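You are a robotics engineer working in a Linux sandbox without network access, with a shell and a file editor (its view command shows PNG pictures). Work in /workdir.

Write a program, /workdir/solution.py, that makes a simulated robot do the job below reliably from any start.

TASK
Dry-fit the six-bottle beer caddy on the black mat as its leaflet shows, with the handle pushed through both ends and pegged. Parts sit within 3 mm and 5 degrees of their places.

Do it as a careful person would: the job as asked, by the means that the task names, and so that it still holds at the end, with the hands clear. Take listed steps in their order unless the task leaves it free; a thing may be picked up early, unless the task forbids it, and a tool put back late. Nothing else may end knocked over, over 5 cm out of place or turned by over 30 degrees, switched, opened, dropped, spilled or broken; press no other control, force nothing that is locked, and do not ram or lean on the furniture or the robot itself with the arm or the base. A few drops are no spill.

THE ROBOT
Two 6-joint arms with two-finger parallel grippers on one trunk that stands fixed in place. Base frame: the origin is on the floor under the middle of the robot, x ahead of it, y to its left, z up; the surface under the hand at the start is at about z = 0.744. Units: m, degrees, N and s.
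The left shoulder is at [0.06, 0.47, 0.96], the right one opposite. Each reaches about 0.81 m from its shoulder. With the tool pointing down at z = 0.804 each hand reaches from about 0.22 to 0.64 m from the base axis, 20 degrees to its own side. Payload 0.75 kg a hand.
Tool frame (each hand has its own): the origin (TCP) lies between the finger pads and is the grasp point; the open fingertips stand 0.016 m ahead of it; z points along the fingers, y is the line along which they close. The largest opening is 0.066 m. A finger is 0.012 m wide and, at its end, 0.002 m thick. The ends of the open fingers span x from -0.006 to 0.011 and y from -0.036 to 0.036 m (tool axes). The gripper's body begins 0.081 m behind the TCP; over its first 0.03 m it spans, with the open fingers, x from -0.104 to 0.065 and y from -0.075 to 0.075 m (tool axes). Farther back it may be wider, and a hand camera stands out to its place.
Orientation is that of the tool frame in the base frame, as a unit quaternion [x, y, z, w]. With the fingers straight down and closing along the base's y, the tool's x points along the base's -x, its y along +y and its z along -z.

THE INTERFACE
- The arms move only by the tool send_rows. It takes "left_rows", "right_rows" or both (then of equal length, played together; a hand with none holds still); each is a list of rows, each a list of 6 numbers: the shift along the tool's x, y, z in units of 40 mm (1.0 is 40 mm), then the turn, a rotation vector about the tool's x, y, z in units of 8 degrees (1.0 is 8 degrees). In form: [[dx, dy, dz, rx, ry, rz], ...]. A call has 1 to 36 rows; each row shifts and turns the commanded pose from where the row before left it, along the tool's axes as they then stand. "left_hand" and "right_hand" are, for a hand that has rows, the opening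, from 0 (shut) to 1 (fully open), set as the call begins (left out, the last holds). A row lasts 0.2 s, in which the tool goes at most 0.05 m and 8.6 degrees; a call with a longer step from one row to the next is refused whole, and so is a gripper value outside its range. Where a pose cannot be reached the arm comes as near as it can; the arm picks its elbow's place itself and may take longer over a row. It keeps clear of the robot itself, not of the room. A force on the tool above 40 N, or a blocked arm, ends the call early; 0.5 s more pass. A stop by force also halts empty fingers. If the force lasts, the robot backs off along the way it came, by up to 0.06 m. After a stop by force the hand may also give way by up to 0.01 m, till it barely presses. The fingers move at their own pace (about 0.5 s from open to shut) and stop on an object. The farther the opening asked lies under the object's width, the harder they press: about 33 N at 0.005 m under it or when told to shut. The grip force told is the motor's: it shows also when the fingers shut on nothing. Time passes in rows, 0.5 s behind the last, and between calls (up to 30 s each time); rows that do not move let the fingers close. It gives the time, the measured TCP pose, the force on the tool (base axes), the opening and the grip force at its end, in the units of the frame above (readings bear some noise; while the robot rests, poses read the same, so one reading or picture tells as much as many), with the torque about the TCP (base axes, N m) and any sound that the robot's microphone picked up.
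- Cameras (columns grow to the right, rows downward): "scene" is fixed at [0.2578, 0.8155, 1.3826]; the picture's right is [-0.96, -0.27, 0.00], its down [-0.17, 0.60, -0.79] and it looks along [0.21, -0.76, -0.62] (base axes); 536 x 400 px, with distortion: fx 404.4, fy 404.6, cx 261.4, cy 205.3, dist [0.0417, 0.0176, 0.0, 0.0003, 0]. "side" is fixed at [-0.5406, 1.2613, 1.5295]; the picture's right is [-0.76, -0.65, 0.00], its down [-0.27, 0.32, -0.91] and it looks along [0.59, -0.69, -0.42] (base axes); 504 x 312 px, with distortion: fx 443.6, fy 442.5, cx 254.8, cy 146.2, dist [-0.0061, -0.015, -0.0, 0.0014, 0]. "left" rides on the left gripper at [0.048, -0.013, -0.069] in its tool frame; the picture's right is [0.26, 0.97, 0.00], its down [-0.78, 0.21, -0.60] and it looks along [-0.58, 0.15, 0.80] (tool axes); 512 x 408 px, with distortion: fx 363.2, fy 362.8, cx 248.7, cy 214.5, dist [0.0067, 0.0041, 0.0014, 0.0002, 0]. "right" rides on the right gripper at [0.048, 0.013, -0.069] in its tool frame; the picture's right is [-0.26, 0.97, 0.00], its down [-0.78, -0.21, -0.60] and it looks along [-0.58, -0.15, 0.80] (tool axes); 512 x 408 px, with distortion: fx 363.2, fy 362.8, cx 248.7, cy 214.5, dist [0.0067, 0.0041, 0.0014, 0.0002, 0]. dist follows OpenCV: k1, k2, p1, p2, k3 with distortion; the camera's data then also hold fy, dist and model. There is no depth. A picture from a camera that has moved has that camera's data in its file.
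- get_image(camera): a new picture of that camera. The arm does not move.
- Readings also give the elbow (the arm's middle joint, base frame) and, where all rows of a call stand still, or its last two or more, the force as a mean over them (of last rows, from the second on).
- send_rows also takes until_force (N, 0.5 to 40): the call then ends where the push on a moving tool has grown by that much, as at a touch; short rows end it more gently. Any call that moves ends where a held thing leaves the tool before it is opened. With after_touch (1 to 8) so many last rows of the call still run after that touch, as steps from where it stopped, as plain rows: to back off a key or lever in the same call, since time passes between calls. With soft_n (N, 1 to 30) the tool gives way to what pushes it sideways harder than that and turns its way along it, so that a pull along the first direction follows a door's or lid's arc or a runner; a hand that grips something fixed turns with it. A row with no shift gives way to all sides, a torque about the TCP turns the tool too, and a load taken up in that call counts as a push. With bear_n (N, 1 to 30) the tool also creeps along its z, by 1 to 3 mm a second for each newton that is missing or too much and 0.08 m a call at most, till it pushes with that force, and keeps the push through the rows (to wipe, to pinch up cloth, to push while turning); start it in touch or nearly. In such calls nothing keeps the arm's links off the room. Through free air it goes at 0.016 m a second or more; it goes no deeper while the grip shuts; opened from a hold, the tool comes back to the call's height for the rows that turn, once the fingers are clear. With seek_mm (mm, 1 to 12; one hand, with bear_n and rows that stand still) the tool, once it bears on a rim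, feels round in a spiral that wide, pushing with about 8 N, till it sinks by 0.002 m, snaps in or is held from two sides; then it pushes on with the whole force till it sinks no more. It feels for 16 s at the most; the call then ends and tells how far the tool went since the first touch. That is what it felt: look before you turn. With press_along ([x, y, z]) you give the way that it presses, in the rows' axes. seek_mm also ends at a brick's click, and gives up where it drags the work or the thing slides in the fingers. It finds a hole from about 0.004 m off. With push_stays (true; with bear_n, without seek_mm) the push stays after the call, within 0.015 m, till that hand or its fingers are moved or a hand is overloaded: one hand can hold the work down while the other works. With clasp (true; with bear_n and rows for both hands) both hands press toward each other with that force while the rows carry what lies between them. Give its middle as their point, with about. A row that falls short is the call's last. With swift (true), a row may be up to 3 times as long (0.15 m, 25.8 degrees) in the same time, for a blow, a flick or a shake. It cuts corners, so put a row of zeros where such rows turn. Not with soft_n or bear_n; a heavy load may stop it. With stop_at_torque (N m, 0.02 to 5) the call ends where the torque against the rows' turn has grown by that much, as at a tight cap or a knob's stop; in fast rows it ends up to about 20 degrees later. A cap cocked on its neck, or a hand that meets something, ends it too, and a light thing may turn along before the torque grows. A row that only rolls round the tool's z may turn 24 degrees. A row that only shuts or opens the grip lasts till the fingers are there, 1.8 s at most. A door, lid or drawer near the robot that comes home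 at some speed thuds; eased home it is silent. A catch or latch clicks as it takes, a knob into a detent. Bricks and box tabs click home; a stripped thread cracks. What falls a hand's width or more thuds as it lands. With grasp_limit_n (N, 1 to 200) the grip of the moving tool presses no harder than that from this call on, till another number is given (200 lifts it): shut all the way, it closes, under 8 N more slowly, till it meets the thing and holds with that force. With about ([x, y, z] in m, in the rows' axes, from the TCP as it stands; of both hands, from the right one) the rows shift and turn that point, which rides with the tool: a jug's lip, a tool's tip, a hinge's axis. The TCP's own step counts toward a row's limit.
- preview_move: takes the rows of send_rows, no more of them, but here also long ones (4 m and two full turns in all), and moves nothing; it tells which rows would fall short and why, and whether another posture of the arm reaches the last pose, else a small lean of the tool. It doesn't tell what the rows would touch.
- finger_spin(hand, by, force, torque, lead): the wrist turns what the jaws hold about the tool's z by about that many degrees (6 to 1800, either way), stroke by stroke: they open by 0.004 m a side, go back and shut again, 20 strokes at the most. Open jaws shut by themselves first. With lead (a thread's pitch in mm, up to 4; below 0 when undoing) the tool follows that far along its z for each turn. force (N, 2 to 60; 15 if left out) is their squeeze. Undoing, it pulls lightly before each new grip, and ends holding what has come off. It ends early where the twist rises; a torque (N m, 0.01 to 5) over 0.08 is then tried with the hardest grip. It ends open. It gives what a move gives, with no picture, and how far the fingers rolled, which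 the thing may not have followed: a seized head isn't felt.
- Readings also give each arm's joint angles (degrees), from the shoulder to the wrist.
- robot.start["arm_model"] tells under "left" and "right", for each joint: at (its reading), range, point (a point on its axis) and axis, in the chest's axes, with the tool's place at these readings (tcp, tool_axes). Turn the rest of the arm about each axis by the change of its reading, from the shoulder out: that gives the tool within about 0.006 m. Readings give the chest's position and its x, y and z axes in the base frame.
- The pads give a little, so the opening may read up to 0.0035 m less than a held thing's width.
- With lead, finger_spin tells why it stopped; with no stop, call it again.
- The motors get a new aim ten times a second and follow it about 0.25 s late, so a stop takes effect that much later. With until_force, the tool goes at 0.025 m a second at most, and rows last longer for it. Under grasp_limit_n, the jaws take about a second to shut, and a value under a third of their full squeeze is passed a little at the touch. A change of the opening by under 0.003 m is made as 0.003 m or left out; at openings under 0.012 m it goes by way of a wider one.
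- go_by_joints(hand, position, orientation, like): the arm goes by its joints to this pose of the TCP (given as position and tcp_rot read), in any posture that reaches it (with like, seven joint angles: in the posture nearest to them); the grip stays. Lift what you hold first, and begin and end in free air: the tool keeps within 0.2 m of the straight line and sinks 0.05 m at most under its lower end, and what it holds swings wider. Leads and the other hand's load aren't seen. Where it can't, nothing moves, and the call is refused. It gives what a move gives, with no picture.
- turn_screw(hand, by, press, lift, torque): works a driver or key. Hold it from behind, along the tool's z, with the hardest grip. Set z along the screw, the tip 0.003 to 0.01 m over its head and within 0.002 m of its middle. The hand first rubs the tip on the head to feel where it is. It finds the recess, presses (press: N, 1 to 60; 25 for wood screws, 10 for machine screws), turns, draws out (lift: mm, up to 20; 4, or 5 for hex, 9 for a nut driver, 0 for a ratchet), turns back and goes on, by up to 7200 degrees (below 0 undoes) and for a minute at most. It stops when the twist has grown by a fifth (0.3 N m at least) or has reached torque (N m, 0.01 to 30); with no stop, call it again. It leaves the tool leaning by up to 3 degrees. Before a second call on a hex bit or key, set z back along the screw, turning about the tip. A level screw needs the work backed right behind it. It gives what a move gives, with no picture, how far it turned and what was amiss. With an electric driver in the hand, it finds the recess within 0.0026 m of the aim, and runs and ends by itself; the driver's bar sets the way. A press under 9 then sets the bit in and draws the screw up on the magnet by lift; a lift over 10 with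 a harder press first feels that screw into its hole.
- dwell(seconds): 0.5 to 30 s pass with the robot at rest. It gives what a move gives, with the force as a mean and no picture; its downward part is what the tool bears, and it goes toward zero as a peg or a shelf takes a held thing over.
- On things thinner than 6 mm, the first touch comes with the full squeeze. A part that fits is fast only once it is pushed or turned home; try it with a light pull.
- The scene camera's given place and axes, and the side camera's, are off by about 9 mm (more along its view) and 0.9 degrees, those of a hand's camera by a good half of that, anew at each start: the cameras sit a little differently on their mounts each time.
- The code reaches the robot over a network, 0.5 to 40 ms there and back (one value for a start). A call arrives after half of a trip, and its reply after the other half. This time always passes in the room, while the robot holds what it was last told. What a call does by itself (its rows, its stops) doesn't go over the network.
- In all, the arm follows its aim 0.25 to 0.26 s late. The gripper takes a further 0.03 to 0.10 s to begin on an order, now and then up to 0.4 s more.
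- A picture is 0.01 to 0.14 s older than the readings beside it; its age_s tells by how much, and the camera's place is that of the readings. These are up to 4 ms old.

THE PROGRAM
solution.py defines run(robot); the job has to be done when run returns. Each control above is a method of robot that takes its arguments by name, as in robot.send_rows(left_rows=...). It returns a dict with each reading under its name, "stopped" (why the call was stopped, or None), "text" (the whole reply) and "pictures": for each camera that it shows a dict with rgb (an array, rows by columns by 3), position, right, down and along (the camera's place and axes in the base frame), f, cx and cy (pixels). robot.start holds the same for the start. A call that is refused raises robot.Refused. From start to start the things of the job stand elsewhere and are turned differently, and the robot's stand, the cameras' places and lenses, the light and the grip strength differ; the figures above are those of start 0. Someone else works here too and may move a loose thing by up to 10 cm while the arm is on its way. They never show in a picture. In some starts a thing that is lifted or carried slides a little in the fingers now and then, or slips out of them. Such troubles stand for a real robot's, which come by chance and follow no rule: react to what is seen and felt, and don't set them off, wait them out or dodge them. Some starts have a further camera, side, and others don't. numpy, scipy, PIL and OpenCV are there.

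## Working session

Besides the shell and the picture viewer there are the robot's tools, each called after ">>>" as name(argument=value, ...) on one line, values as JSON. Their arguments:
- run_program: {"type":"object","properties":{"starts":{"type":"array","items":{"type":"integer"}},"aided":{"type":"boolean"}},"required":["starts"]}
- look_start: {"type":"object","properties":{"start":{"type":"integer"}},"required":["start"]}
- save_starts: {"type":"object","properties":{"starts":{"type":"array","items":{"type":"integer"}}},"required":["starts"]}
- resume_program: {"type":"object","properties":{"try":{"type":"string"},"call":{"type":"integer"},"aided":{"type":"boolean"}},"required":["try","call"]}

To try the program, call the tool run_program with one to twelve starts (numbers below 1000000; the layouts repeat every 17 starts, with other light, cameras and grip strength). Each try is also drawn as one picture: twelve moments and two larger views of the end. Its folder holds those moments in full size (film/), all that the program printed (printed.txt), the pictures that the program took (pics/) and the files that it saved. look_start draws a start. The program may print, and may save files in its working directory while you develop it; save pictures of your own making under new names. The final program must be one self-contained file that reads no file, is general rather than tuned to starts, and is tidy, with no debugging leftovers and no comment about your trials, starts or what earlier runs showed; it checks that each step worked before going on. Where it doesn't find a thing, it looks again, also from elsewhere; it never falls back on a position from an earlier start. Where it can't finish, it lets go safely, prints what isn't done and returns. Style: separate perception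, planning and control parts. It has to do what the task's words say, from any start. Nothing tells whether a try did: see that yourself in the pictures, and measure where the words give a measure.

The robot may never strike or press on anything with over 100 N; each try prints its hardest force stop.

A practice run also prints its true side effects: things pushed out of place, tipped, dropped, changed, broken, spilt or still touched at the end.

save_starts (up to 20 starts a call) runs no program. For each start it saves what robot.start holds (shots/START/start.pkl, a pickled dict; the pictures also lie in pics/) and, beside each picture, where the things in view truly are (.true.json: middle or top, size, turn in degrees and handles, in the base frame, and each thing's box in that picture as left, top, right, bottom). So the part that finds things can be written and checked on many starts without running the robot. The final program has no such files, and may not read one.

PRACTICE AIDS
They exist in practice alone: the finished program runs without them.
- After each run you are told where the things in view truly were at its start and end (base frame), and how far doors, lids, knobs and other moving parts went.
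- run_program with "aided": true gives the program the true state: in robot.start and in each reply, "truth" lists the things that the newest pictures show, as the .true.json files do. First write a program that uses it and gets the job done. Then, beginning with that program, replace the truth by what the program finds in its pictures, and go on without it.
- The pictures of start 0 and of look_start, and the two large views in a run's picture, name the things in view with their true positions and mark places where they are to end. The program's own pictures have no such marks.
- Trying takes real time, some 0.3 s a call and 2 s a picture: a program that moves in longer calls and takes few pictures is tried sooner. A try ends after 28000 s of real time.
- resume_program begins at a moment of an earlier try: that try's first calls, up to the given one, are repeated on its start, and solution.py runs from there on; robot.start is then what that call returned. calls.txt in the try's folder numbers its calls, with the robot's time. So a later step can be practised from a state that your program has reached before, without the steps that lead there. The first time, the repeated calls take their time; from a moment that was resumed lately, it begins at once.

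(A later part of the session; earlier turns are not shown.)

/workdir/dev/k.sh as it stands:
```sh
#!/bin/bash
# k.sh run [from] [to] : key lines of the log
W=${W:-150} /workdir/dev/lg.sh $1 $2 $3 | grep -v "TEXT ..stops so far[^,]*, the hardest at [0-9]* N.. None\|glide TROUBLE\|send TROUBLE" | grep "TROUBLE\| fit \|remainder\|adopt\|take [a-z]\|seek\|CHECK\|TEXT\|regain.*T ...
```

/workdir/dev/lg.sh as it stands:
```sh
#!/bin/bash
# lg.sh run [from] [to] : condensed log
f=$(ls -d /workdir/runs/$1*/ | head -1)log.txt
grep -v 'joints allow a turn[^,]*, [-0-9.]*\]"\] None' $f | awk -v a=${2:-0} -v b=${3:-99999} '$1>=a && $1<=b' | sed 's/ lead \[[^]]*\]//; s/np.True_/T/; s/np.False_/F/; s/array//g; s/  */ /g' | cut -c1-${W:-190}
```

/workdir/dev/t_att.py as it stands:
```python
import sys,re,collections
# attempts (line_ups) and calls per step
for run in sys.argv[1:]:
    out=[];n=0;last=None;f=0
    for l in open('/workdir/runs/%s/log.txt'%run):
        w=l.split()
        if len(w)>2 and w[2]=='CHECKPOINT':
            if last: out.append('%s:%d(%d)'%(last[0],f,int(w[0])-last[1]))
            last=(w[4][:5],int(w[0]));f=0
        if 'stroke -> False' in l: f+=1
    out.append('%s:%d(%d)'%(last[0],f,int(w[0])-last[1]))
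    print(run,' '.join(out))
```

```bash
cd /workdir && cat src/m_work.py
```

```text
# ---------------------------------------------------------------- control: taking, handing over and fitting a part

class Handling:
    """Brings one part into one place."""

    SLIDE = spread((0.7, 0.2, 0.7), (0.4, 1.2, 0.4))  # how a part may shift between the pads when it is pushed

    def __init__(self, crew, part):
        self.crew, self.world, self.part, self.planner = crew, crew.world, part, Planner(crew.world, part)

    @property
    def pads(self):
        return self.part.parent.pose @ frame(place=PAD)

    @property
    def held(self):
        return isinstance(self.part.parent, Hand)

    def look(self, hand):
        return self.crew.look(hand.name, self.part)

    def way_off(self, hand, grip, width):
        """A straight way of the fingers off the part, as tool poses in its axes, and how wide they can open on it."""
        pose, others = self.part.pose, [Space.arm_of(self.world.other(hand), margin=0)]
        lines, _ = self.planner.exits(self.planner.space(hand, width, others), (pose @ grip)[None], grip[None], Planner.GRACE)
        tools = np.array([pose @ grip, *lines[0]])
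        widths = width + np.array([0, 6, 12, 20]) * MM
        room = np.array([(self.planner.space(hand, each, others).clearance(hand.linkage.joints(tools), 8 * MM).min(),
                          hand.linkage.hand(each + SPARE).at(tools).clearance(self.part.boxes, 3 * MM).min()) for each in widths])
        return inv(pose) @ lines[0], widths[np.all(room >= room[0] - 0.5 * MM, 1)][-1] + SPARE

    def approach(self, hold):
        """Brings the open hand before the part and looks. Gives the way in, or None if the part is not where that led."""
        part, hand = self.part, hold.hand
        line, opening = self.way_off(hand, hold.grip, hold.width)
        aim = part.pose @ hold.grip
        q = hand.linkage.joints(part.pose @ line[-1])
        wide = self.crew.space(hand, FULL_OPEN, []).clearance(q) > 15 * MM
        self.crew.go(hand, q, FULL_OPEN if wide else opening, np.array([aim, part.pose @ line[1]]))
        part.trust = np.minimum(part.trust, 0.5)
        self.look(hand)
        if part.trust[0] < 0.5 or part.sureness < 0:
            raise Trouble(f"the {part.kind.name} is not where it was")
        space = self.planner.space(hand, hold.width)
        free = space.reach(part.pose @ np.array([hold.grip, *line]), MM)[1] > -2 * Planner.GRACE
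        return (line, opening) if free and norm(gap(aim, part.pose @ hold.grip) / spread(20, 15)) < 1 else None

    def take(self, hold):
        """Shuts a hand on the part, wherever that rests or is held. Tells whether the plan still held."""
        part, hand, drive = self.part, hold.hand, self.crew.drives[hold.hand]
        way = self.approach(hold)
        if way is None:
            return False
        line, opening = way
        tools = part.pose @ line
        try:
            drive.glide(tools[-2::-1], 12 * MM, opening)
            at = part.pose @ hold.grip @ frame(place=PAD)
            if Question(self.world, part, (hand, at, spread(1.0, 1.5))).doubt() > 1:
                self.look(hand)
            drive.glide([part.pose @ hold.grip], 5 * MM)
            drive.settle(part.pose @ hold.grip, at, spread((1.5, 1.5, 1), 1.5), 3)
            drive.clasp(hold.fitting.squeeze if hold.fitting else FULL_SQUEEZE)
            if not max(hold.width - 4.5 * MM, EMPTY) < hand.opening < hold.width + 2.5 * MM:
                raise Trouble(f"the fingers missed the {part.kind.name}")
        except Trouble:
            part.trust[:] = 0
            drive.grip(opening)
            drive.glide(tools[1:], 12 * MM)
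            raise
        if part.parent is self.world.bench:
            part.rest = part.value
        part.attach(hand)
        part.disturb(spread((0.5, 4, 0.5), (3, 0.7, 3)), self.pads)
        misses = gap(np.eye(4), inv(self.pads) @ hand.pose @ inv(hold.grip) @ inv(part.pose) @ self.pads)
        part.constrain(hand, self.pads, misses, spread((np.inf, 0.4, np.inf), (1, np.inf, 1)))
        return True

    def pick(self, hold):
        if self.take(hold) and not self.planner.begun:
            poses = hold.way[-2::-1] @ inv(hold.way[-1]) @ self.part.pose
            if self.part.boxes.clearance(CADDY.at(self.world.floor.pose), 0) < 0:
                self.withdraw(poses)
            else:
                self.move(poses, 10 * MM)
            self.part.disturb(self.SLIDE, self.pads)

    def carry(self, pose, further=()):
        hand = self.part.parent
        self.crew.go(hand, hand.linkage.joints(pose @ inv(self.part.value)), further=[each @ inv(self.part.value) for each in further])

    def leave(self, hand, width):
        """Opens the fingers and draws them off the part. If they are wedged in a gap, they are first lifted out of that."""
        drive, (line, opening) = self.crew.drives[hand], self.way_off(hand, inv(self.part.pose) @ hand.pose, width)
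        start = hand.pose
        for again in (True, True, True, True, False):
            drive.grip(opening)
            if hand.opening > opening - 2 * MM:
                break
            drive.grip(hand.opening - 3.2 * MM)
            if self.held or not again:
                break
            drive.glide([moved(hand.pose, 4 * MM * EZ)], 2 * MM, free=False)
        drive.glide(moved(self.part.pose @ line[:3], max(hand.pose[2, 3] - start[2, 3], 0) * EZ), 12 * MM)

    def hand_over(self, giver, taker):
        self.carry(taker.pose, [taker.pose])
        if self.take(taker):
            self.leave(giver.hand, giver.width)
            self.part.disturb(self.SLIDE, self.pads)

    def release(self):
        """Leaves the part loose where it is; it may tip a little."""
        hand = self.part.parent
        self.part.attach(self.world.bench)
        self.leave(hand, hand.opening + 2 * MM)
        self.part.trust[:] = 0
        self.part.disturb(spread((1.5, 1, 2), (1, 3.5, 1.5)))

    def lay_down(self, pose):
        self.carry(moved(pose, 0.06 * EZ))
        self.move([moved(pose, -2 * MM * EZ)], 5 * MM, free=False)
        self.release()

    def put_down(self):
        if self.part.kind is HANDLE and threaded(self.world):
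            return self.release()
        hand = self.part.parent
        cost, pose = self.planner.resting_place(Hold(hand, inv(self.part.value), hand.opening + 2 * MM))
        if not np.isfinite(cost):
            raise NoWay(f"there is no room to put the {self.part.kind.name} down")
        return self.lay_down(pose)

    def move(self, poses, pace, free=True):
        self.crew.drives[self.part.parent].glide(np.array(poses) @ inv(self.part.value), pace, free=free)
        self.swivel()

    def thrust(self, poses, ahead):
        """Goes through poses, but never aims far ahead of the part, so that a jam builds up little force."""
        for pose in poses:
            before = np.inf
            while (distance := norm(gap(self.part.pose, pose)[:3])) > ahead:
                if before - distance < 4 * MM:
                    return
                self.move([blend(self.part.pose, pose, ahead / distance)], 6 * MM, free=False)
                before = distance
            self.move([pose], 6 * MM, free=False)

    def withdraw(self, poses):
        """Draws the part back through poses. If it sticks, it is left where it is, to be taken anew."""
        self.thrust(poses, Fitting.ahead)
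        self.jostle()
        if norm(gap(self.part.pose, poses[-1])[:3]) > 12 * MM:
            self.abandon()
            raise Trouble(f"the {self.part.kind.name} has stuck")

    def abandon(self):
        self.crew.drives[self.part.parent].relax()
        self.release()

    def swivel(self):
        """A part that is held lightly while it is in a joint turns between the pads as the joint leads it."""
        if self.planner.begun:
            fitting = self.planner.fittings[0]
            support, point = fitting.mates[0]
            joint = fitting.seat() @ frame(place=point)
            self.part.disturb(spread((1, 0.2, 0.3), (0.3, 1.5, 1.5)), frame(self.part.pose[:3, :3], self.pads[:3, 3]))
            misses = np.r_[local(self.part.pose, joint[:3, 3]) + 0.4 * MM * EZ, np.zeros(3)]
            self.part.constrain(support, joint, misses, spread((np.inf, 0.6, 0.6), np.inf))

    def question(self, fitting, stage):
        support, point = fitting.mates[stage.mate]
        at, ignored = fitting.seat(stage.mate) @ frame(place=point), np.full(3, np.inf)
        return Question(self.world, self.part, (support, at, np.r_[stage.tolerance[:3], ignored]),
                        (self.world.floor, at, np.r_[ignored, stage.tolerance[3:]]))

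    def watch(self, fitting, stage, used):
        """Brings the idle hand's camera to where it will see the start of a stage best, out of the part's way."""
        hand, grip = self.part.parent, inv(self.part.value)
        room = self.crew.sweep(hand, np.array([hand.pose, *fitting.outline() @ grip]))
        with supposing(self.world, hand, hand.linkage.joints(fitting.seat(stage.mate) @ stage.path[0] @ grip)):
            q = self.crew.post(self.world.other(hand), self.question(fitting, stage), room, used)
        self.crew.stand(self.world.other(hand), q)

    def sight(self, fitting, stage):
        """Looks, if need be from several sides, until the part and the caddy are both plainly seen."""
        part, watcher, used = self.part, self.world.other(self.part.parent), []
        part.trust[:] = 0
        for _ in range(4):
            self.watch(fitting, stage, used)
            sighting = self.look(watcher)
            if min(sighting.evidence[part].support[0], sighting.total(self.world.family(self.world.floor)).support[0]) > 0.3:
                for eye in (watcher, part.parent):
                    if part.sureness < 1:
                        self.look(eye)
                if part.sureness >= 1:
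                    return
            used.append(sighting.camera.pose[:3, 3])
            part.disturb(self.SLIDE * 3, self.pads)
        raise Trouble(f"the {part.kind.name} or the caddy is not seen where it should be")

    def line_up(self, fitting, stage):
        """Brings the part to the start of a stage, as exactly as that needs."""
        hand, watcher = self.part.parent, self.world.other(self.part.parent)
        self.sight(fitting, stage)
        if self.part.rolled:
            raise Trouble("the handle's bores face sideways")
        if not np.isfinite(self.planner.present_cost([fitting], np.eye(4)[None], 3 * Planner.GRACE)[0]):
            raise Trouble(f"the {self.part.kind.name} has shifted too far in the fingers")
        if norm(fitting.sockets()[0] - fitting.mates[0][1]) > fitting.leeway:
            raise Trouble(f"the {fitting.mates[0][0].kind.name} has shifted")
        self.move([fitting.seat(stage.mate) @ stage.path[0]], 8 * MM)
        for eye in (watcher, hand):
            if self.question(fitting, stage).doubt() > 1:
                self.look(eye)
        if self.part.sureness < 1 or self.question(fitting, stage).doubt() > 1.7:
            with suppress(NoWay):
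                self.watch(fitting, stage, [self.world.cameras[watcher.name].pose[:3, 3]])
            self.look(watcher)
        for again in (True, True, False):
            at, before = self.question(fitting, stage).terms[0][1], hand.pose
            self.crew.drives[hand].settle(fitting.seat(stage.mate) @ stage.path[0] @ inv(self.part.value), at, stage.tolerance * 1.2)
            self.swivel()
            if not again or norm(apply(hand.pose @ inv(before), at[:3, 3]) - at[:3, 3]) < 1.5 * MM:
                return
            self.look(watcher)

    def remainder(self, fitting, stage):
        """Looks how far the part has stayed short of the end of a stage, and how far it has gone astray."""
        self.part.disturb(self.SLIDE, self.pads)
        self.jostle()
        sighting = self.look(self.world.other(self.part.parent))
        if sighting.total(self.world.family(self.world.floor)).support[0] < 0.15:
            raise Trouble("the caddy has been pushed out of place")
        joints = np.array([point for _, point in fitting.mates])
        points = np.clip(local(stage.path[-1], joints), self.part.shape.low, self.part.shape.high)
        misses = apply(stage.path[-1], points) - local(fitting.seat(stage.mate), apply(self.part.pose, points))
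        return np.max(misses @ stage.way), norm(np.cross(misses, stage.way)).max()

    def stroke(self, fitting, stage):
        """Moves the part along a stage's path, and presses on where the joint guides it. Tells whether it got there."""
        guided, drive = stage.tolerance is None, self.crew.drives[self.part.parent]
        poses = fitting.seat(stage.mate) @ np.array(stage.path[1:])
        if guided:
            self.thrust(poses, fitting.ahead)
        else:
            self.move(poses, 2 * MM, free=False)
        short, astray = self.remainder(fitting, stage)
        for limit in np.array([14, 9, 5] * guided) * MM:
            if stage.slack < abs(short) < limit and astray < stage.play:
                push = fitting.seat(stage.mate)[:3, :3] @ stage.way * np.clip(short, -5 * MM, 5 * MM)
                drive.send([moved(drive.aim, push * share) for share in (0.5, 1, 1)])
                short, astray = self.remainder(fitting, stage)
        return short < max(stage.slack, 2 * MM) and astray < 1.5 * stage.play

    def jostle(self):
        """Allows for what a touch may have done to the caddy."""
        self.world.floor.disturb(spread((0.3, 0.3, 0), (0, 0, 0.15)))
        leans = {PANEL: 0.7, LONG: 0.3 if self.world.fitted(SHORT) else 2}
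        for part in self.world.fitted():
            if part is not self.world.floor:
                part.disturb(spread((2.5 if part.kind in SLIDING else 0.1, 0.1, 0.1), (leans.get(part.kind, 0.3), 0.05, 0.05)))
                if part is not self.part:
                    part.confine()

    def tip_up(self, hand, seat, width):
        """Leads a leaning part upright between the loosened fingers, until it stays so."""
        part, drive, beyond = self.part, self.crew.drives[hand], 0.0
        point = local(part.pose, apply(hand.pose, PAD)) * [1, 0, 1]
        for _ in range(6):
            lean = local(seat, apply(part.pose, point))[1]
            if abs(lean) < 3 * MM:
                return
            beyond -= np.sign(lean) * 2 * MM
            drive.grip(width + 7 * MM)
            drive.glide([moved(hand.pose, apply(seat, point + beyond * EY) - apply(hand.pose, PAD))], 3 * MM)
            drive.grip(width + 22 * MM)
            part.reset(seat, spread(0.5, (7, 0.3, 0.4)))
            self.look(self.world.other(hand))

    def drag(self, hand, target):
        """Takes the floor by one end and brings that end to where it is in the target pose."""
        floor, drive = self.part, self.crew.drives[hand]
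        holds = self.planner.holds(hand, self.planner.options(hand, floor.pose[None]))
        if not holds:
            return
        hold = min(holds.values(), key=lambda each: each.cost)
        end = apply(hold.grip, PAD)
        if norm((apply(floor.pose, end) - apply(target, end))[:2]) < 1.5 * MM:
            return
        if not self.take(hold):
            return
        along = np.sign(end[0]) * (apply(target, end) - apply(floor.pose, end * [-1.05, 1, 1]))
        turn = about(apply(floor.pose, end), rz(np.arctan2(along[1], along[0]) - heading(floor.pose)))
        height, tool = floor.pose[2, 3], moved(turn @ hand.pose, (apply(target, end) - apply(floor.pose, end)) * [1, 1, 0])
        drive.glide([moved(hand.pose, 5 * MM * EZ), moved(tool, 5 * MM * EZ)], 2 * MM, free=False)
        for _ in range(3):
            miss = (tool[:3, 3] - hand.pose[:3, 3]) * [1, 1, 0]
            if norm(miss) > 0.8 * MM:
                drive.send([moved(drive.aim, miss * share) for share in (0.5, 1, 1)])
        drive.glide([tool], 2 * MM, free=False)
        floor.attach(self.world.bench)
        floor.reset(frame(rz(heading(floor.pose)), (*floor.pose[:2, 3], height)), spread((2, 2, 0.3), (0.1, 0.1, 1)))
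        self.leave(hand, hold.width)
        self.crew.ask(hand, Question(self.world, floor, (self.world.mat, floor.pose, spread(1, 0.3))))

    def attempt(self, fitting, numbers, wiggle):
        """Lines the part up for some stages and goes through them, or else back to their start."""
        self.line_up(fitting, fitting.stages(wiggle)[numbers[0]])
        stages = [fitting.stages(wiggle)[number] for number in numbers]
        for done, stage in enumerate(stages):
            if not self.stroke(fitting, stage):
                starts = [fitting.seat(each.mate) @ each.path[0] for each in stages[done::-1]]
                self.withdraw([*starts[:-1], moved(starts[-1], -4 * MM * fitting.seat()[:3, :3] @ stage.way)])
                return False
        return True

    def insert(self, fitting):
        stages = fitting.stages(0)
        starts = [number for number, stage in enumerate(stages) if stage.tolerance is not None]
        for numbers in map(range, starts, starts[1:] + [len(stages)]):
            if not any(self.attempt(fitting, numbers, wiggle) for wiggle in (2, 2.5, 3, 3.5)):
                raise Trouble(f"the {self.part.kind.name} does not go in")

    def back_out(self, fitting):
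        for _ in range(3):
            with suppress(Trouble):
                return self.withdraw(fitting.way_to(self.part.pose)[0][-2::-1]) if self.held else None
        if self.held:
            self.abandon()

    def leave_seated(self, hold):
        part, fitting = self.part, hold.fitting
        part.attach(self.world.floor)
        part.place, part.trust[:] = fitting.place, 0
        try:
            if part.kind is LONG:
                self.tip_up(hold.hand, fitting.seat(), hold.width)
            self.leave(hold.hand, hold.width)
        finally:
            self.see_seated(fitting, self.world.other(hold.hand))

    def see_seated(self, fitting, watcher):
        """Looks whether the part has slid home or has stuck where it was let go."""
        part, last = self.part, self.part.value
        self.jostle()
        seat = inv(self.world.floor.pose) @ fitting.seat()
        seat = seat @ shift(x=local(seat, last[:3, 3])[0] * (part.kind in SLIDING))
        for value in (seat, last):
            part.reset(self.world.floor.pose @ value, spread((1.5 if part.kind in SLIDING else 0.5, 0.5, 0.5), (1.5, 0.3, 0.4)))
            if not self.look(watcher).evidence[part].against:
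                return
            part.trust[:] = 0
        part.reset(self.world.floor.pose @ seat, spread((1, 1, 2), 1.5))

    def fit(self, hold):
        part, fitting = self.part, hold.fitting
        part.relabel(inv(hold.twin))
        outline = fitting.outline()
        if fitting.begun:
            self.move(outline[:1], 6 * MM, free=False)
        else:
            self.carry(outline[0], outline[1::2])
        try:
            self.insert(fitting)
        except Trouble:
            if not fitting.begun:
                self.back_out(fitting)
            elif part.rolled and self.held:
                self.abandon()
            raise
        if fitting.halfway:
            self.release()
            self.look(self.world.other(hold.hand))
        else:
            self.leave_seated(hold)

    def run(self, fittings, place):
        for _ in range(14):
            if self.part.rolled:
                self.part.relabel(ROLL)
                self.part.bored *= -1
            holds = self.planner.plan(fittings(self.world, place))
            if self.part.parent is not holds[0].hand:
                self.pick(holds[0])
            elif len(holds) > 1:
                self.hand_over(*holds)
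            elif holds[0].fitting:
                self.fit(holds[0])
            else:
                self.lay_down(holds[0].pose)
            if self.part.place is not None:
                return
        raise NoWay(f"no good grip was found on the {self.part.kind.name}")
```

```bash
cd /workdir && cat src/n_job.py src/k_drive.py
```

```text
# ---------------------------------------------------------------- control: the whole job

def first_look(robot):
    """Finds the bench; if the first pictures do not show it, from higher up."""
    start = robot.start
    for _ in range(4):
        support, world, sightings = first_sight(start)
        if support > 0.42:
            return world, sightings
        rows = [[0, 0, -0.4, 0, 0, 0.5]] * 2 + [[0] * 6]
        start = robot.send_rows(left_rows=rows, right_rows=rows)
        start["pictures"] = {name: robot.get_image(camera=name)["pictures"][name] for name in robot.start["pictures"]}
    raise Trouble("the kit was not found")


class Job:
    """Follows the leaflet, and mends what goes wrong on the way."""

    TRIES = 14
    ASKEW = 3.7 * DEG  # the turn of the floor on the mat that brings the far slots within reach

    def __init__(self, robot):
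        self.world, self.sightings = first_look(robot)
        self.crew = Crew(robot, self.world)

    def persist(self, step, *arguments):
        upset = False
        for _ in range(self.TRIES):
            try:
                if upset:
                    self.recover()
                return step(*arguments)
            except Exception as trouble:  # whatever has gone wrong, the hands must not be left holding something
                print("Trouble:", trouble)
                upset = not isinstance(trouble, NoWay)
        raise Trouble("too many tries have failed")

    def recover(self):
        """Opens the fingers that hold nothing, and looks at the caddy and at what is held."""
        for hand, drive in self.crew.drives.items():
            if drive.shut and not self.world.held(hand):
                drive.grip(hand.opening + SPARE)
        self.world.floor.disturb(spread((1, 1, 0), (0, 0, 0.5)))
        for hand in self.world.hands.values():
            part = self.world.held(hand)
            if part:
                part.disturb(Handling.SLIDE * 3, hand.pose @ frame(place=PAD))
                self.crew.look(hand.name, part)
        for hand in self.world.idle():
            question = Question(self.world, self.world.floor, (self.world.mat, self.world.floor.pose, spread(2, 0.7)))
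            if question.doubt() > 2:
                self.crew.ask(hand, question)

    def take_stock(self, parts):
        sightings, self.sightings = self.sightings, []
        Search(self.crew, sightings).run(parts)

    def survey(self):
        for sighting in self.sightings:
            if sighting.name in HANDS:
                sighting.review()
        self.take_stock(self.world.parts())

    def set_floor(self):
        world = self.world
        side = 1 if world.bench.pose[1, 3] > 0.04 else -1
        for _ in range(4):
            self.take_stock([world.floor])
            if world.floor.lost:
                raise Trouble("the floor was not found")
            target = world.mat.pose @ shift(x=-MM) @ frame(rz(side * self.ASKEW)) @ ON_MAT
            if world.floor.pose[:3, 0] @ target[:3, 0] < 0:
                world.floor.relabel(FLOOR.twins[1])
            ends = np.outer([1, -1], [0.125, 0, 0])
            misses = norm((apply(world.floor.pose, ends) - apply(target, ends))[:, :2])
            if misses.max() < 1.8 * MM:
                return
            for hand, miss in zip(("right", "left"), misses):
                if miss > 1.5 * MM:
                    Handling(self.crew, world.floor).drag(world.hands[hand], target)

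    def begun(self, kind, place):
        """The part that is in a place already, or in a hand."""
        return next((part for part in self.world.parts(kind) if isinstance(part.parent, Hand) or part.place is place), None)

    def choose(self, kind, failed):
        """The part to take next: first one that is in the way, and rather not one that has others on it or has failed."""
        def cost(part):
            others = Boxes.join([TABLE, *[each.boxes for each in self.world.loose() if each is not part and not each.lost]])
            buried = part.shape.boxes.at(moved(part.pose, 25 * MM * EZ)).clearance(others, 0) < 0
            in_the_way = part.boxes.clearance(CADDY.at(self.world.floor.pose), 0) < 0
            return not in_the_way, failed.count(part) + 1.5 * buried

        parts = [part for part in self.world.loose(kind) if not part.lost]
        if not parts:
            raise Trouble(f"no {kind.name} was found")
        return min(parts, key=cost)

    def fill(self, kind, fittings, place, failed):
        world = self.world
        if kind is PEG:
            self.fill(HANDLE, handle_fittings, *HANDLE.places, [])
        if not self.begun(kind, place):
            self.take_stock([part for part in world.loose() if not (part.lost and part.sought and part.kind is not kind)])
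            for part in world.loose(kind):
                world.adopt(part, place)
        part = self.begun(kind, place) or self.choose(kind, failed)
        if part.place is None:
            for hand in world.hands.values():
                if world.held(hand) not in (None, part):
                    self.crew.rest(hand)
            handling = Handling(self.crew, part)
            try:
                handling.run(fittings, place)
            except NoWay:
                failed.append(part)
                part.trust[:] = 0
                if failed.count(part) % 3 == 0 and isinstance(part.parent, Hand):
                    handling.put_down()
                raise
        Search(self.crew).check(part)
        if not world.adopt(part, place):
            raise Trouble(f"the {kind.name} does not sit in its place")

    def inspect(self, handle):
        """Looks at the caddy from both ends, and tells how far the handle lies from the middle."""
        Handling(self.crew, handle).jostle()
        for hand in self.world.idle():
            ends = handle.pose @ frame(place=np.outer([1, -1], MORTISE * MM * EX))
            end = min(ends, key=lambda each: norm(each[:3, 3] - hand.linkage.shoulder))
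            self.crew.ask(hand, Question(self.world, handle, (self.world.floor, end, spread((0.3, 1, 1), np.inf))))
        return abs(self.world.misfit(handle, *HANDLE.places)[0][0])

    def centre(self):
        """The pegs leave the handle some play; it is set in the middle of that."""
        handle = self.world.parts(HANDLE)[0]
        for again in (True, True, False):
            if handle.place is None:
                Handling(self.crew, handle).run(handle_fittings, *HANDLE.places)
            if self.inspect(handle) < 1.3 * MM or not again:
                return
            handle.attach(self.world.bench)
            handle.place = None

    def let_go(self):
        for hand in self.world.hands.values():
            if self.world.held(hand):
                Handling(self.crew, self.world.held(hand)).put_down()
        for hand in self.world.hands.values():
            self.crew.rest(hand)

    def steps(self):
        return [(self.survey,), (self.set_floor,),
                *[(self.fill, kind, fittings, kind.places[k], []) for kind, fittings, numbers in STEPS for k in numbers],
                (self.centre,)]

    def report(self):
        faults = [f"one {part.kind.name} is not fitted" for part in self.world.parts() if part.place is None]
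        for part in self.world.fitted():
            distance, angle = norm(self.world.misfit(part, part.place, part.shape.middle)[0].reshape(2, 3))
            if distance > 3 * MM or angle > 5 * DEG + np.pi / len(part.kind.twins) * (part.kind is PEG):
                faults.append(f"one {part.kind.name} sits {distance / MM:.1f} mm and {angle / DEG:.1f} degrees off")
        print("Not done: " + "; ".join(faults) if faults else "The caddy is assembled.")

    def run(self):
        try:
            for step in self.steps():
                self.persist(*step)
        except Trouble as trouble:
            print("Giving up:", trouble)
        with suppress(Trouble):
            self.persist(self.let_go)
        self.report()


def run(robot):
    try:
        job = Job(robot)
    except Trouble as trouble:
        print("Nothing is done:", trouble)
    else:
        job.run()


# ---------------------------------------------------------------- control: moving the soft arms

class Lead:
    """How far each joint's command has to run ahead of the joint, learnt as the arm moves.

    Its terms: friction against the joint's way, sag under the arm's weight and under the load, a bias, and a local rest."""

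    LOCAL = np.array([0.05, 0.15, 0.15, 0.12, 0.12, 0.1]) * DEG
    NOISE = np.array([0.06, 0.12, 0.15, 0.08, 0.15, 0.08]) * DEG

    def __init__(self, linkage):
        self.linkage = linkage
        self.value = np.array([[0.15, 0, 0, 0], [0.81, -0.1, -0.25, -0.27], [0.4, -0.05, -0.3, -0.09],
                               [0.13, -0.69, -1.5, 0], [0.12, -0.25, -1, -0.1], [0.1, 0, -1.5, 0]]) * DEG
        doubt = np.array([[0.07, 0, 0, 0.08], [0.2, 0.04, 0.15, 0.2], [0.15, 0.06, 0.2, 0.2],
                          [0.07, 0.3, 1, 0.15], [0.07, 0.25, 0.7, 0.15], [0.07, 0, 1, 0.15]]) * DEG
        self.value = np.c_[self.value, np.zeros(6)]
        self.cov = np.array([np.diag(np.square(row)) for row in np.c_[doubt, self.LOCAL]])
        self.way, self.q = np.zeros(6), np.zeros(6)
        self.load = (0.0, np.zeros(3))  # its weight, and its centre in the tool's axes

    def kept(self, q):
        return np.exp(-norm(q - self.q) / 0.7)

    def terms(self, q, way):
        centre = apply(self.linkage.tool(q), self.load[1])
        load = -self.load[0] * np.r_[EZ, np.cross(centre, EZ)] @ self.linkage.screws(q)
        return np.c_[way, self.linkage.loads(q), load, np.ones(6), np.full(6, self.kept(q))]

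    def at(self, q, way):
        return np.sum(self.terms(q, way) * self.value, 1)

    def learn(self, q, way, lead, joints):
        kept, self.q = self.kept(q), q
        self.value[:, -1] *= kept
        self.cov[:, -1] *= kept
        self.cov[:, :, -1] *= kept
        self.cov[:, -1, -1] += (1 - kept ** 2) * self.LOCAL ** 2
        for j, terms in zip(np.flatnonzero(joints), self.terms(q, way)[joints]):
            gain = self.cov[j] @ terms / (terms @ self.cov[j] @ terms + self.NOISE[j] ** 2)
            self.value[j] += gain * np.clip(lead[j] - terms @ self.value[j], -0.7 * DEG, 0.7 * DEG)
            self.cov[j] -= np.outer(gain, terms @ self.cov[j])

    def insist(self, lags):
        """Joints that have stuck get more lead."""
        self.value[:, -1] += np.clip(0.7 * lags, -0.3 * DEG, 0.3 * DEG)


class Drive:
    """Moves one arm so that its tool truly gets to where it is sent."""

    def __init__(self, robot, world, hand):
        self.robot, self.world, self.hand, self.linkage = robot, world, hand, hand.linkage
        self.lead = Lead(hand.linkage)
        self.aim = self.linkage.tool(hand.parent.read)
        self.shut = False
        self.drift = np.inf  # how many calls ago the commanded pose was set outright

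    def sync(self):
        """Sets the commanded pose outright, since rows only tell changes to it."""
        read = self.hand.parent.read
        if np.isinf(self.drift):
            self.lead.way = np.zeros(6)
            self.aim = self.linkage.tool(read + self.lead.at(read, self.lead.way))
        with suppress(self.robot.Refused):
            reply = self.robot.go_by_joints(hand=self.hand.name, position=self.aim[:3, 3].tolist(),
                                            orientation=Rotation.from_matrix(self.aim[:3, :3]).as_quat().tolist(),
                                            like=np.insert(read / DEG, 2, 0).tolist())
            self.world.follow(reply)
            self.drift = np.inf if reply["stopped"] else 0

    def send(self, aims, opening=None, **options):
        """Plays rows through commanded poses."""
        rows = []
        for aim in aims:
            step = gap(self.aim, aim)
            count = int(max(norm(step[:3]) / 0.049, norm(step[3:]) / (8.5 * DEG))) + 1
            for k in range(count):
                pose = blend(self.aim, aim, 1 / (count - k))
                rows.append((gap(self.aim, pose) / spread(40, 8)).tolist())
                self.aim = pose
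        if opening is not None:
            self.shut = opening == 0
            options[self.hand.name + "_hand"] = float(np.clip(opening / FULL_OPEN, 0, 1))
        for first in range(0, len(rows), 36):
            reply = self.robot.send_rows(**{self.hand.name + "_rows": rows[first:first + 36]}, **options)
            self.world.follow(reply)
            self.drift += 1
            stopped = reply["stopped"] or ("out of reach" in reply["text"] and "a row was out of reach")
            if reply["stopped"]:
                self.world.floor.disturb(spread((6, 6, 0), (0, 0, 2.5)))
            if stopped:
                self.drift = np.inf
                self.sync()
            for hand in self.world.hands.values():
                part = self.world.held(hand)
                if part and hand.opening < EMPTY:
                    self.world.lose(part)
                    raise Trouble(f"the {part.kind.name} slipped out of the {hand.name} hand")
            if stopped:
                raise Trouble(f"the {self.hand.name} arm was stopped: {stopped}")

    def play(self, path, opening=None, free=True):
        """Leads the joints through true angles, one set for each row."""
        part = self.world.held(self.hand)
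        self.lead.load = (part.kind.weight, apply(part.value, part.kind.centre)) if part and part.kind is not FLOOR else (0.0, np.zeros(3))
        begin = last = self.hand.parent.read
        command, way, aims = self.linkage.joints(self.aim), self.lead.way, []
        travelled = np.zeros(6)
        for q in path:
            read = self.hand.reading_for(q)
            moving = np.abs(read - last) > np.where(np.sign(read - last) == way, 0.02, 0.06) * DEG
            turned = moving & (np.sign(read - last) != way)
            travelled = np.where(turned, 0, travelled) + np.abs(read - last) * moving
            way, last = np.where(moving, np.sign(read - last), way), np.where(moving, read, last)
            command = np.where(moving, read + self.lead.at(read, way), command)
            aims.append(self.linkage.tool(command))
        self.lead.way = way
        self.send(aims, opening)
        read = self.hand.parent.read
        if free and np.isfinite(self.drift):
            asked, stuck = travelled > 0.04 * DEG, np.abs(read - begin) < 0.04 * DEG
            self.lead.learn(read, way, command - read, asked & ~stuck)
            self.lead.insist(np.where(asked & stuck, last - read, 0))

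    def travel(self, space, corners, opening=None):
        """Goes through free air along a route."""
        if np.isinf(self.drift) or (self.drift > (30 if space.load else 5) and space.clearance(self.hand.q) >= 0.6 * space.SAFE):
            self.sync()
        self.play(space.paced(corners), opening)
        self.expect(gap(self.hand.pose, self.linkage.tool(corners[-1])), 30 * MM)

    def expect(self, miss, limit):
        """A hand that is farther than the limit from where it was sent is no longer commanded as it is thought to be."""
        if norm(miss[:3]) > limit:
            self.drift = np.inf
            raise Trouble(f"the {self.hand.name} hand is not where it was sent")

    def glide(self, poses, pace=8 * MM, opening=None, free=True):
        """Goes in straight lines through tool poses, by so much in each row."""
        line, last = [], self.hand.pose
        for pose in poses:
            step = gap(last, pose)
            count = int(max(norm(step[:3]), norm(step[3:]) * 0.2) / pace) + 1
            line += [blend(last, pose, (k + 1) / count) for k in range(count)]
            last = pose
        self.play(self.linkage.joints(np.array(line + line[-1:])), opening, free)

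    def settle(self, pose, at, tolerance, tries=4):
        """Trims the tool to a pose, within a tolerance at the pose 'at'. Shoulder and elbow turn back only if they must."""
        for left in range(tries, -1, -1):
            miss = gap(np.eye(4), inv(at) @ pose @ inv(self.hand.pose) @ at) / tolerance
            self.expect(miss * tolerance, (14 if left else 9) * MM)
            if np.abs(miss).max() < 1 or not left:
                return
            rows = adjoint(inv(at)) @ self.linkage.screws(self.hand.q) / tolerance[:, None]
            choices = []
            for stiff in ((), (1,), (2,), (1, 2)):
                ease = np.where(np.isin(np.arange(6), stiff), 1e-4, 0.7) * DEG
                step = np.linalg.solve(rows.T @ rows + np.diag(ease ** -2), rows.T @ miss)
                back = (step * self.lead.way < -0.01 * DEG)[1:3]
                choices.append((np.abs(rows @ step - miss).max() + 0.6 * back.sum(), step))
            self.play([self.linkage.joints(self.hand.pose) + min(choices, key=lambda choice: choice[0])[1]] * 2)

    def relax(self):
        """Takes the command back to where the arm is, so that it presses on nothing."""
        read, self.lead.way = self.hand.parent.read, np.zeros(6)
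        self.send([self.linkage.tool(read + self.lead.at(read, self.lead.way))] * 2)

    def grip(self, opening):
        self.send([self.aim], opening)

    def clasp(self, squeeze):
        self.send([self.aim], 0, grasp_limit_n=squeeze)
        if squeeze < FULL_SQUEEZE:  # the fingers shut more slowly
            self.send([self.aim] * 5)
```

```bash
cd /workdir && python3 dev/t_att.py 047_start159 047_start172 047_start174 047_start175 047_start178 052_start179 052_start182 052_start183 052_start184 052_start185; W=170 dev/k.sh 052_start179 150 330 | head -120
```

```text
047_start159 surve:0(15) set_f:0(32) end:1(44) end:4(87) long:0(29) short:0(40) short:0(52) pale:1(53) pale:0(36) red:0(35) red:0(28) pale:0(36) pale:0(18) top:0(38) top:0(31) handl:0(115) peg:0(54) peg:0(31) centr:0(50)
047_start172 surve:0(18) set_f:0(70) end:0(41) end:1(47) long:0(61) short:2(52) short:0(48) pale:0(29) pale:1(44) red:0(32) red:0(26) pale:0(34) pale:0(25) top:0(39) top:0(37) handl:0(93) peg:0(49) peg:0(31) centr:0(5)
047_start174 surve:0(16) set_f:0(81) end:0(27) end:3(70) long:0(36) short:0(39) short:0(39) pale:0(31) pale:0(26) red:0(28) red:0(25) pale:0(42) pale:0(35) top:0(42) top:1(49) handl:0(90) peg:0(42) peg:0(32) centr:0(6)
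047_start175 surve:0(20) set_f:0(31) end:0(22) end:5(86) long:0(24) short:0(38) short:0(45) pale:0(37) pale:0(27) red:0(39) red:1(34) pale:0(29) pale:0(25) top:0(42) top:0(34) handl:0(101) peg:0(44) peg:0(39) centr:0(28)
047_start178 surve:0(18) set_f:0(69) end:3(63) end:2(65) long:0(23) short:3(50) short:0(47) pale:0(39) pale:0(26) red:0(31) red:0(32) pale:1(46) pale:0(24) top:0(38) top:1(53) handl:0(99) peg:0(39) peg:0(33) centr:0(6)
052_start179 surve:0(11) set_f:0(104) end:0(38) end:9(135) long:0(42) short:0(37) short:1(53) pale:0(43) pale:0(78) red:0(33) red:0(41) pale:0(37) pale:0(47) top:0(32) top:0(45) handl:0(89) peg:0(37) peg:0(31) centr:0(6)
052_start182 surve:0(12) set_f:0(36) end:0(23) end:0(44) long:0(38) short:0(44) short:0(43) pale:0(30) pale:0(37) red:0(43) red:0(25) pale:1(40) pale:0(38) top:0(33) top:0(29) handl:0(96) peg:0(44) peg:0(33) centr:0(4)
052_start183 surve:0(22) set_f:0(52) end:1(41) end:4(97) long:0(28) short:0(35) short:0(43) pale:0(33) pale:0(27) red:0(30) red:0(28) pale:0(42) pale:0(34) top:0(33) top:0(42) handl:0(110) peg:0(70) peg:0(33) centr:0(6)
052_start184 surve:0(27) set_f:0(16) end:0(27) end:0(34) long:0(48) short:0(44) short:1(74) pale:0(63) pale:0(25) red:0(41) red:0(34) pale:0(46) pale:0(19) top:0(37) top:0(35) handl:1(129) peg:0(36) peg:0(25) centr:0(31)
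052_start185 surve:0(12) set_f:0(33) end:1(34) end:0(45) long:0(31) short:0(31) short:0(40) pale:0(29) pale:0(30) red:0(36) red:0(26) pale:0(33) pale:0(32) top:0(33) top:0(42) handl:1(131) peg:0(37) peg:0(29) centr:0(6)
150 rem 1.8 a 1.1 off [ 0.1 -1.1 1.8 -0.1 -0.2 -0.2]
153 fit -> (([ 0.1, 1. , -0.4, -0.7, -0.1, -0.3]), 'floor', ([ 2.9, -2.1, 1.3, 0.4, 0. , -3.8]))
153 adopt -> ('end_panel0', T, ([ 0.1, 1. , -0.4, -0.7, -0.1, -0.3]))
153 CHECKPOINT 3 end panel 153
153 take end_panel1 right c[ 0. 0. 190.] tilt 37 head -1 q[ 12. -0. 118. -17. 26. 26.] cost 0.2
162 take end_panel1 left c[ 0. 0. 130.] tilt 68 head -124 q[46. 36. 76. 73. 72. 71.] cost 1.0
170 fit end_panel1 f0.0 left c[ 0. -0. 131.] tilt 68 head -5 q[ 50. 40. 89. -100. 42. -56.] cost 1.0
186 rem 5.8 a 3.3 off [ 1.4 -2.6 5.9 -0.4 -0.4 -0.2]
197 rem 5.7 a 3.6 off [ 3.3 -1.2 5.8 -0. -0. 0.1]
210 rem 5.8 a 3.0 off [ 1.1 -2.5 5.9 -0.3 -0. -0.1]
218 rem 4.0 a 2.2 off [ 1.4 1.6 3.9 0.9 -0. 0. ]
221 fit TROUBLE the end panel does not go in
222 fit end_panel1 f0.0 left c[ 0. -0. 129.] tilt 70 head -4 q[ 50. 41. 90. -104. 44. -52.] cost 1.0
232 rem 6.0 a 2.4 off [ 1.4 -1.6 6. -0.4 -0.1 0. ]
238 rem 6.0 a 2.8 off [ 1.1 -2.1 6.2 -0.4 -0.2 0.1]
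247 rem 5.7 a 2.5 off [ 2.1 -1.1 5.8 -0.2 -0.1 0. ]
260 rem 5.7 a 2.4 off [ 1.5 -1.7 5.8 0.2 0. -0. ]
263 fit TROUBLE the end panel does not go in
264 fit end_panel1 f0.0 left c[ 1. 0. 131.] tilt 72 head -5 q[ 50. 41. 90. -107. 45. -49.] cost 1.0
273 rem 5.8 a 1.4 off [ 0.9 -0.9 5.8 0.2 -0.2 0.2]
282 rem -0.1 a 2.4 off [ 1.5 1.7 -0.2 0.4 -0.3 -0.3]
285 rem 0.9 a 0.7 off [ 0.1 0.7 0.9 -0.1 0.1 -0. ]
288 fit -> (([ 0. , 0.6, -1.1, -0.2, -0. , 0.1]), 'floor', ([ 1.6, -2.9, 1.4, 0.3, 0.1, -3.8]))
288 adopt -> ('end_panel1', T, ([ 0. , 0.6, -1.1, -0.2, -0. , 0.1]))
288 CHECKPOINT 4 long divider 288
292 regain -> ('red_slat0', True)
294 regain -> ('end_panel1', True)
294 take long_divider0 right c[-12. 0. 66.] tilt 23 head -91 q[ 41. 19. 117. -19. 61. 143.] cost 0.0
302 fit long_divider0 f1.4 right c[-13. -0. 68.] tilt 26 head 54 q[ 43. 58. 43. 6. 53. -47.] cost 3.5
311 rem 2.6 a 1.9 off [ 0.8 2.3 2.2 0. 0. -0.2]
330 fit -> (([ 0.4, 0.4, -0.3, 0.2, 0. , -0. ]), 'floor', ([ 1.4, -2.1, 0.8, 0.3, 0.1, -3.6]))
330 adopt -> ('long_divider0', T, ([ 0.4, 0.4, -0.3, 0.2, 0. , -0. ]))
330 CHECKPOINT 5 short divider 330
330 take short_divider0 right c[-40. 0. 61.] tilt 60 head -1 q[ 49. 32. 122. -114. 46. 153.] cost 0.0
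```

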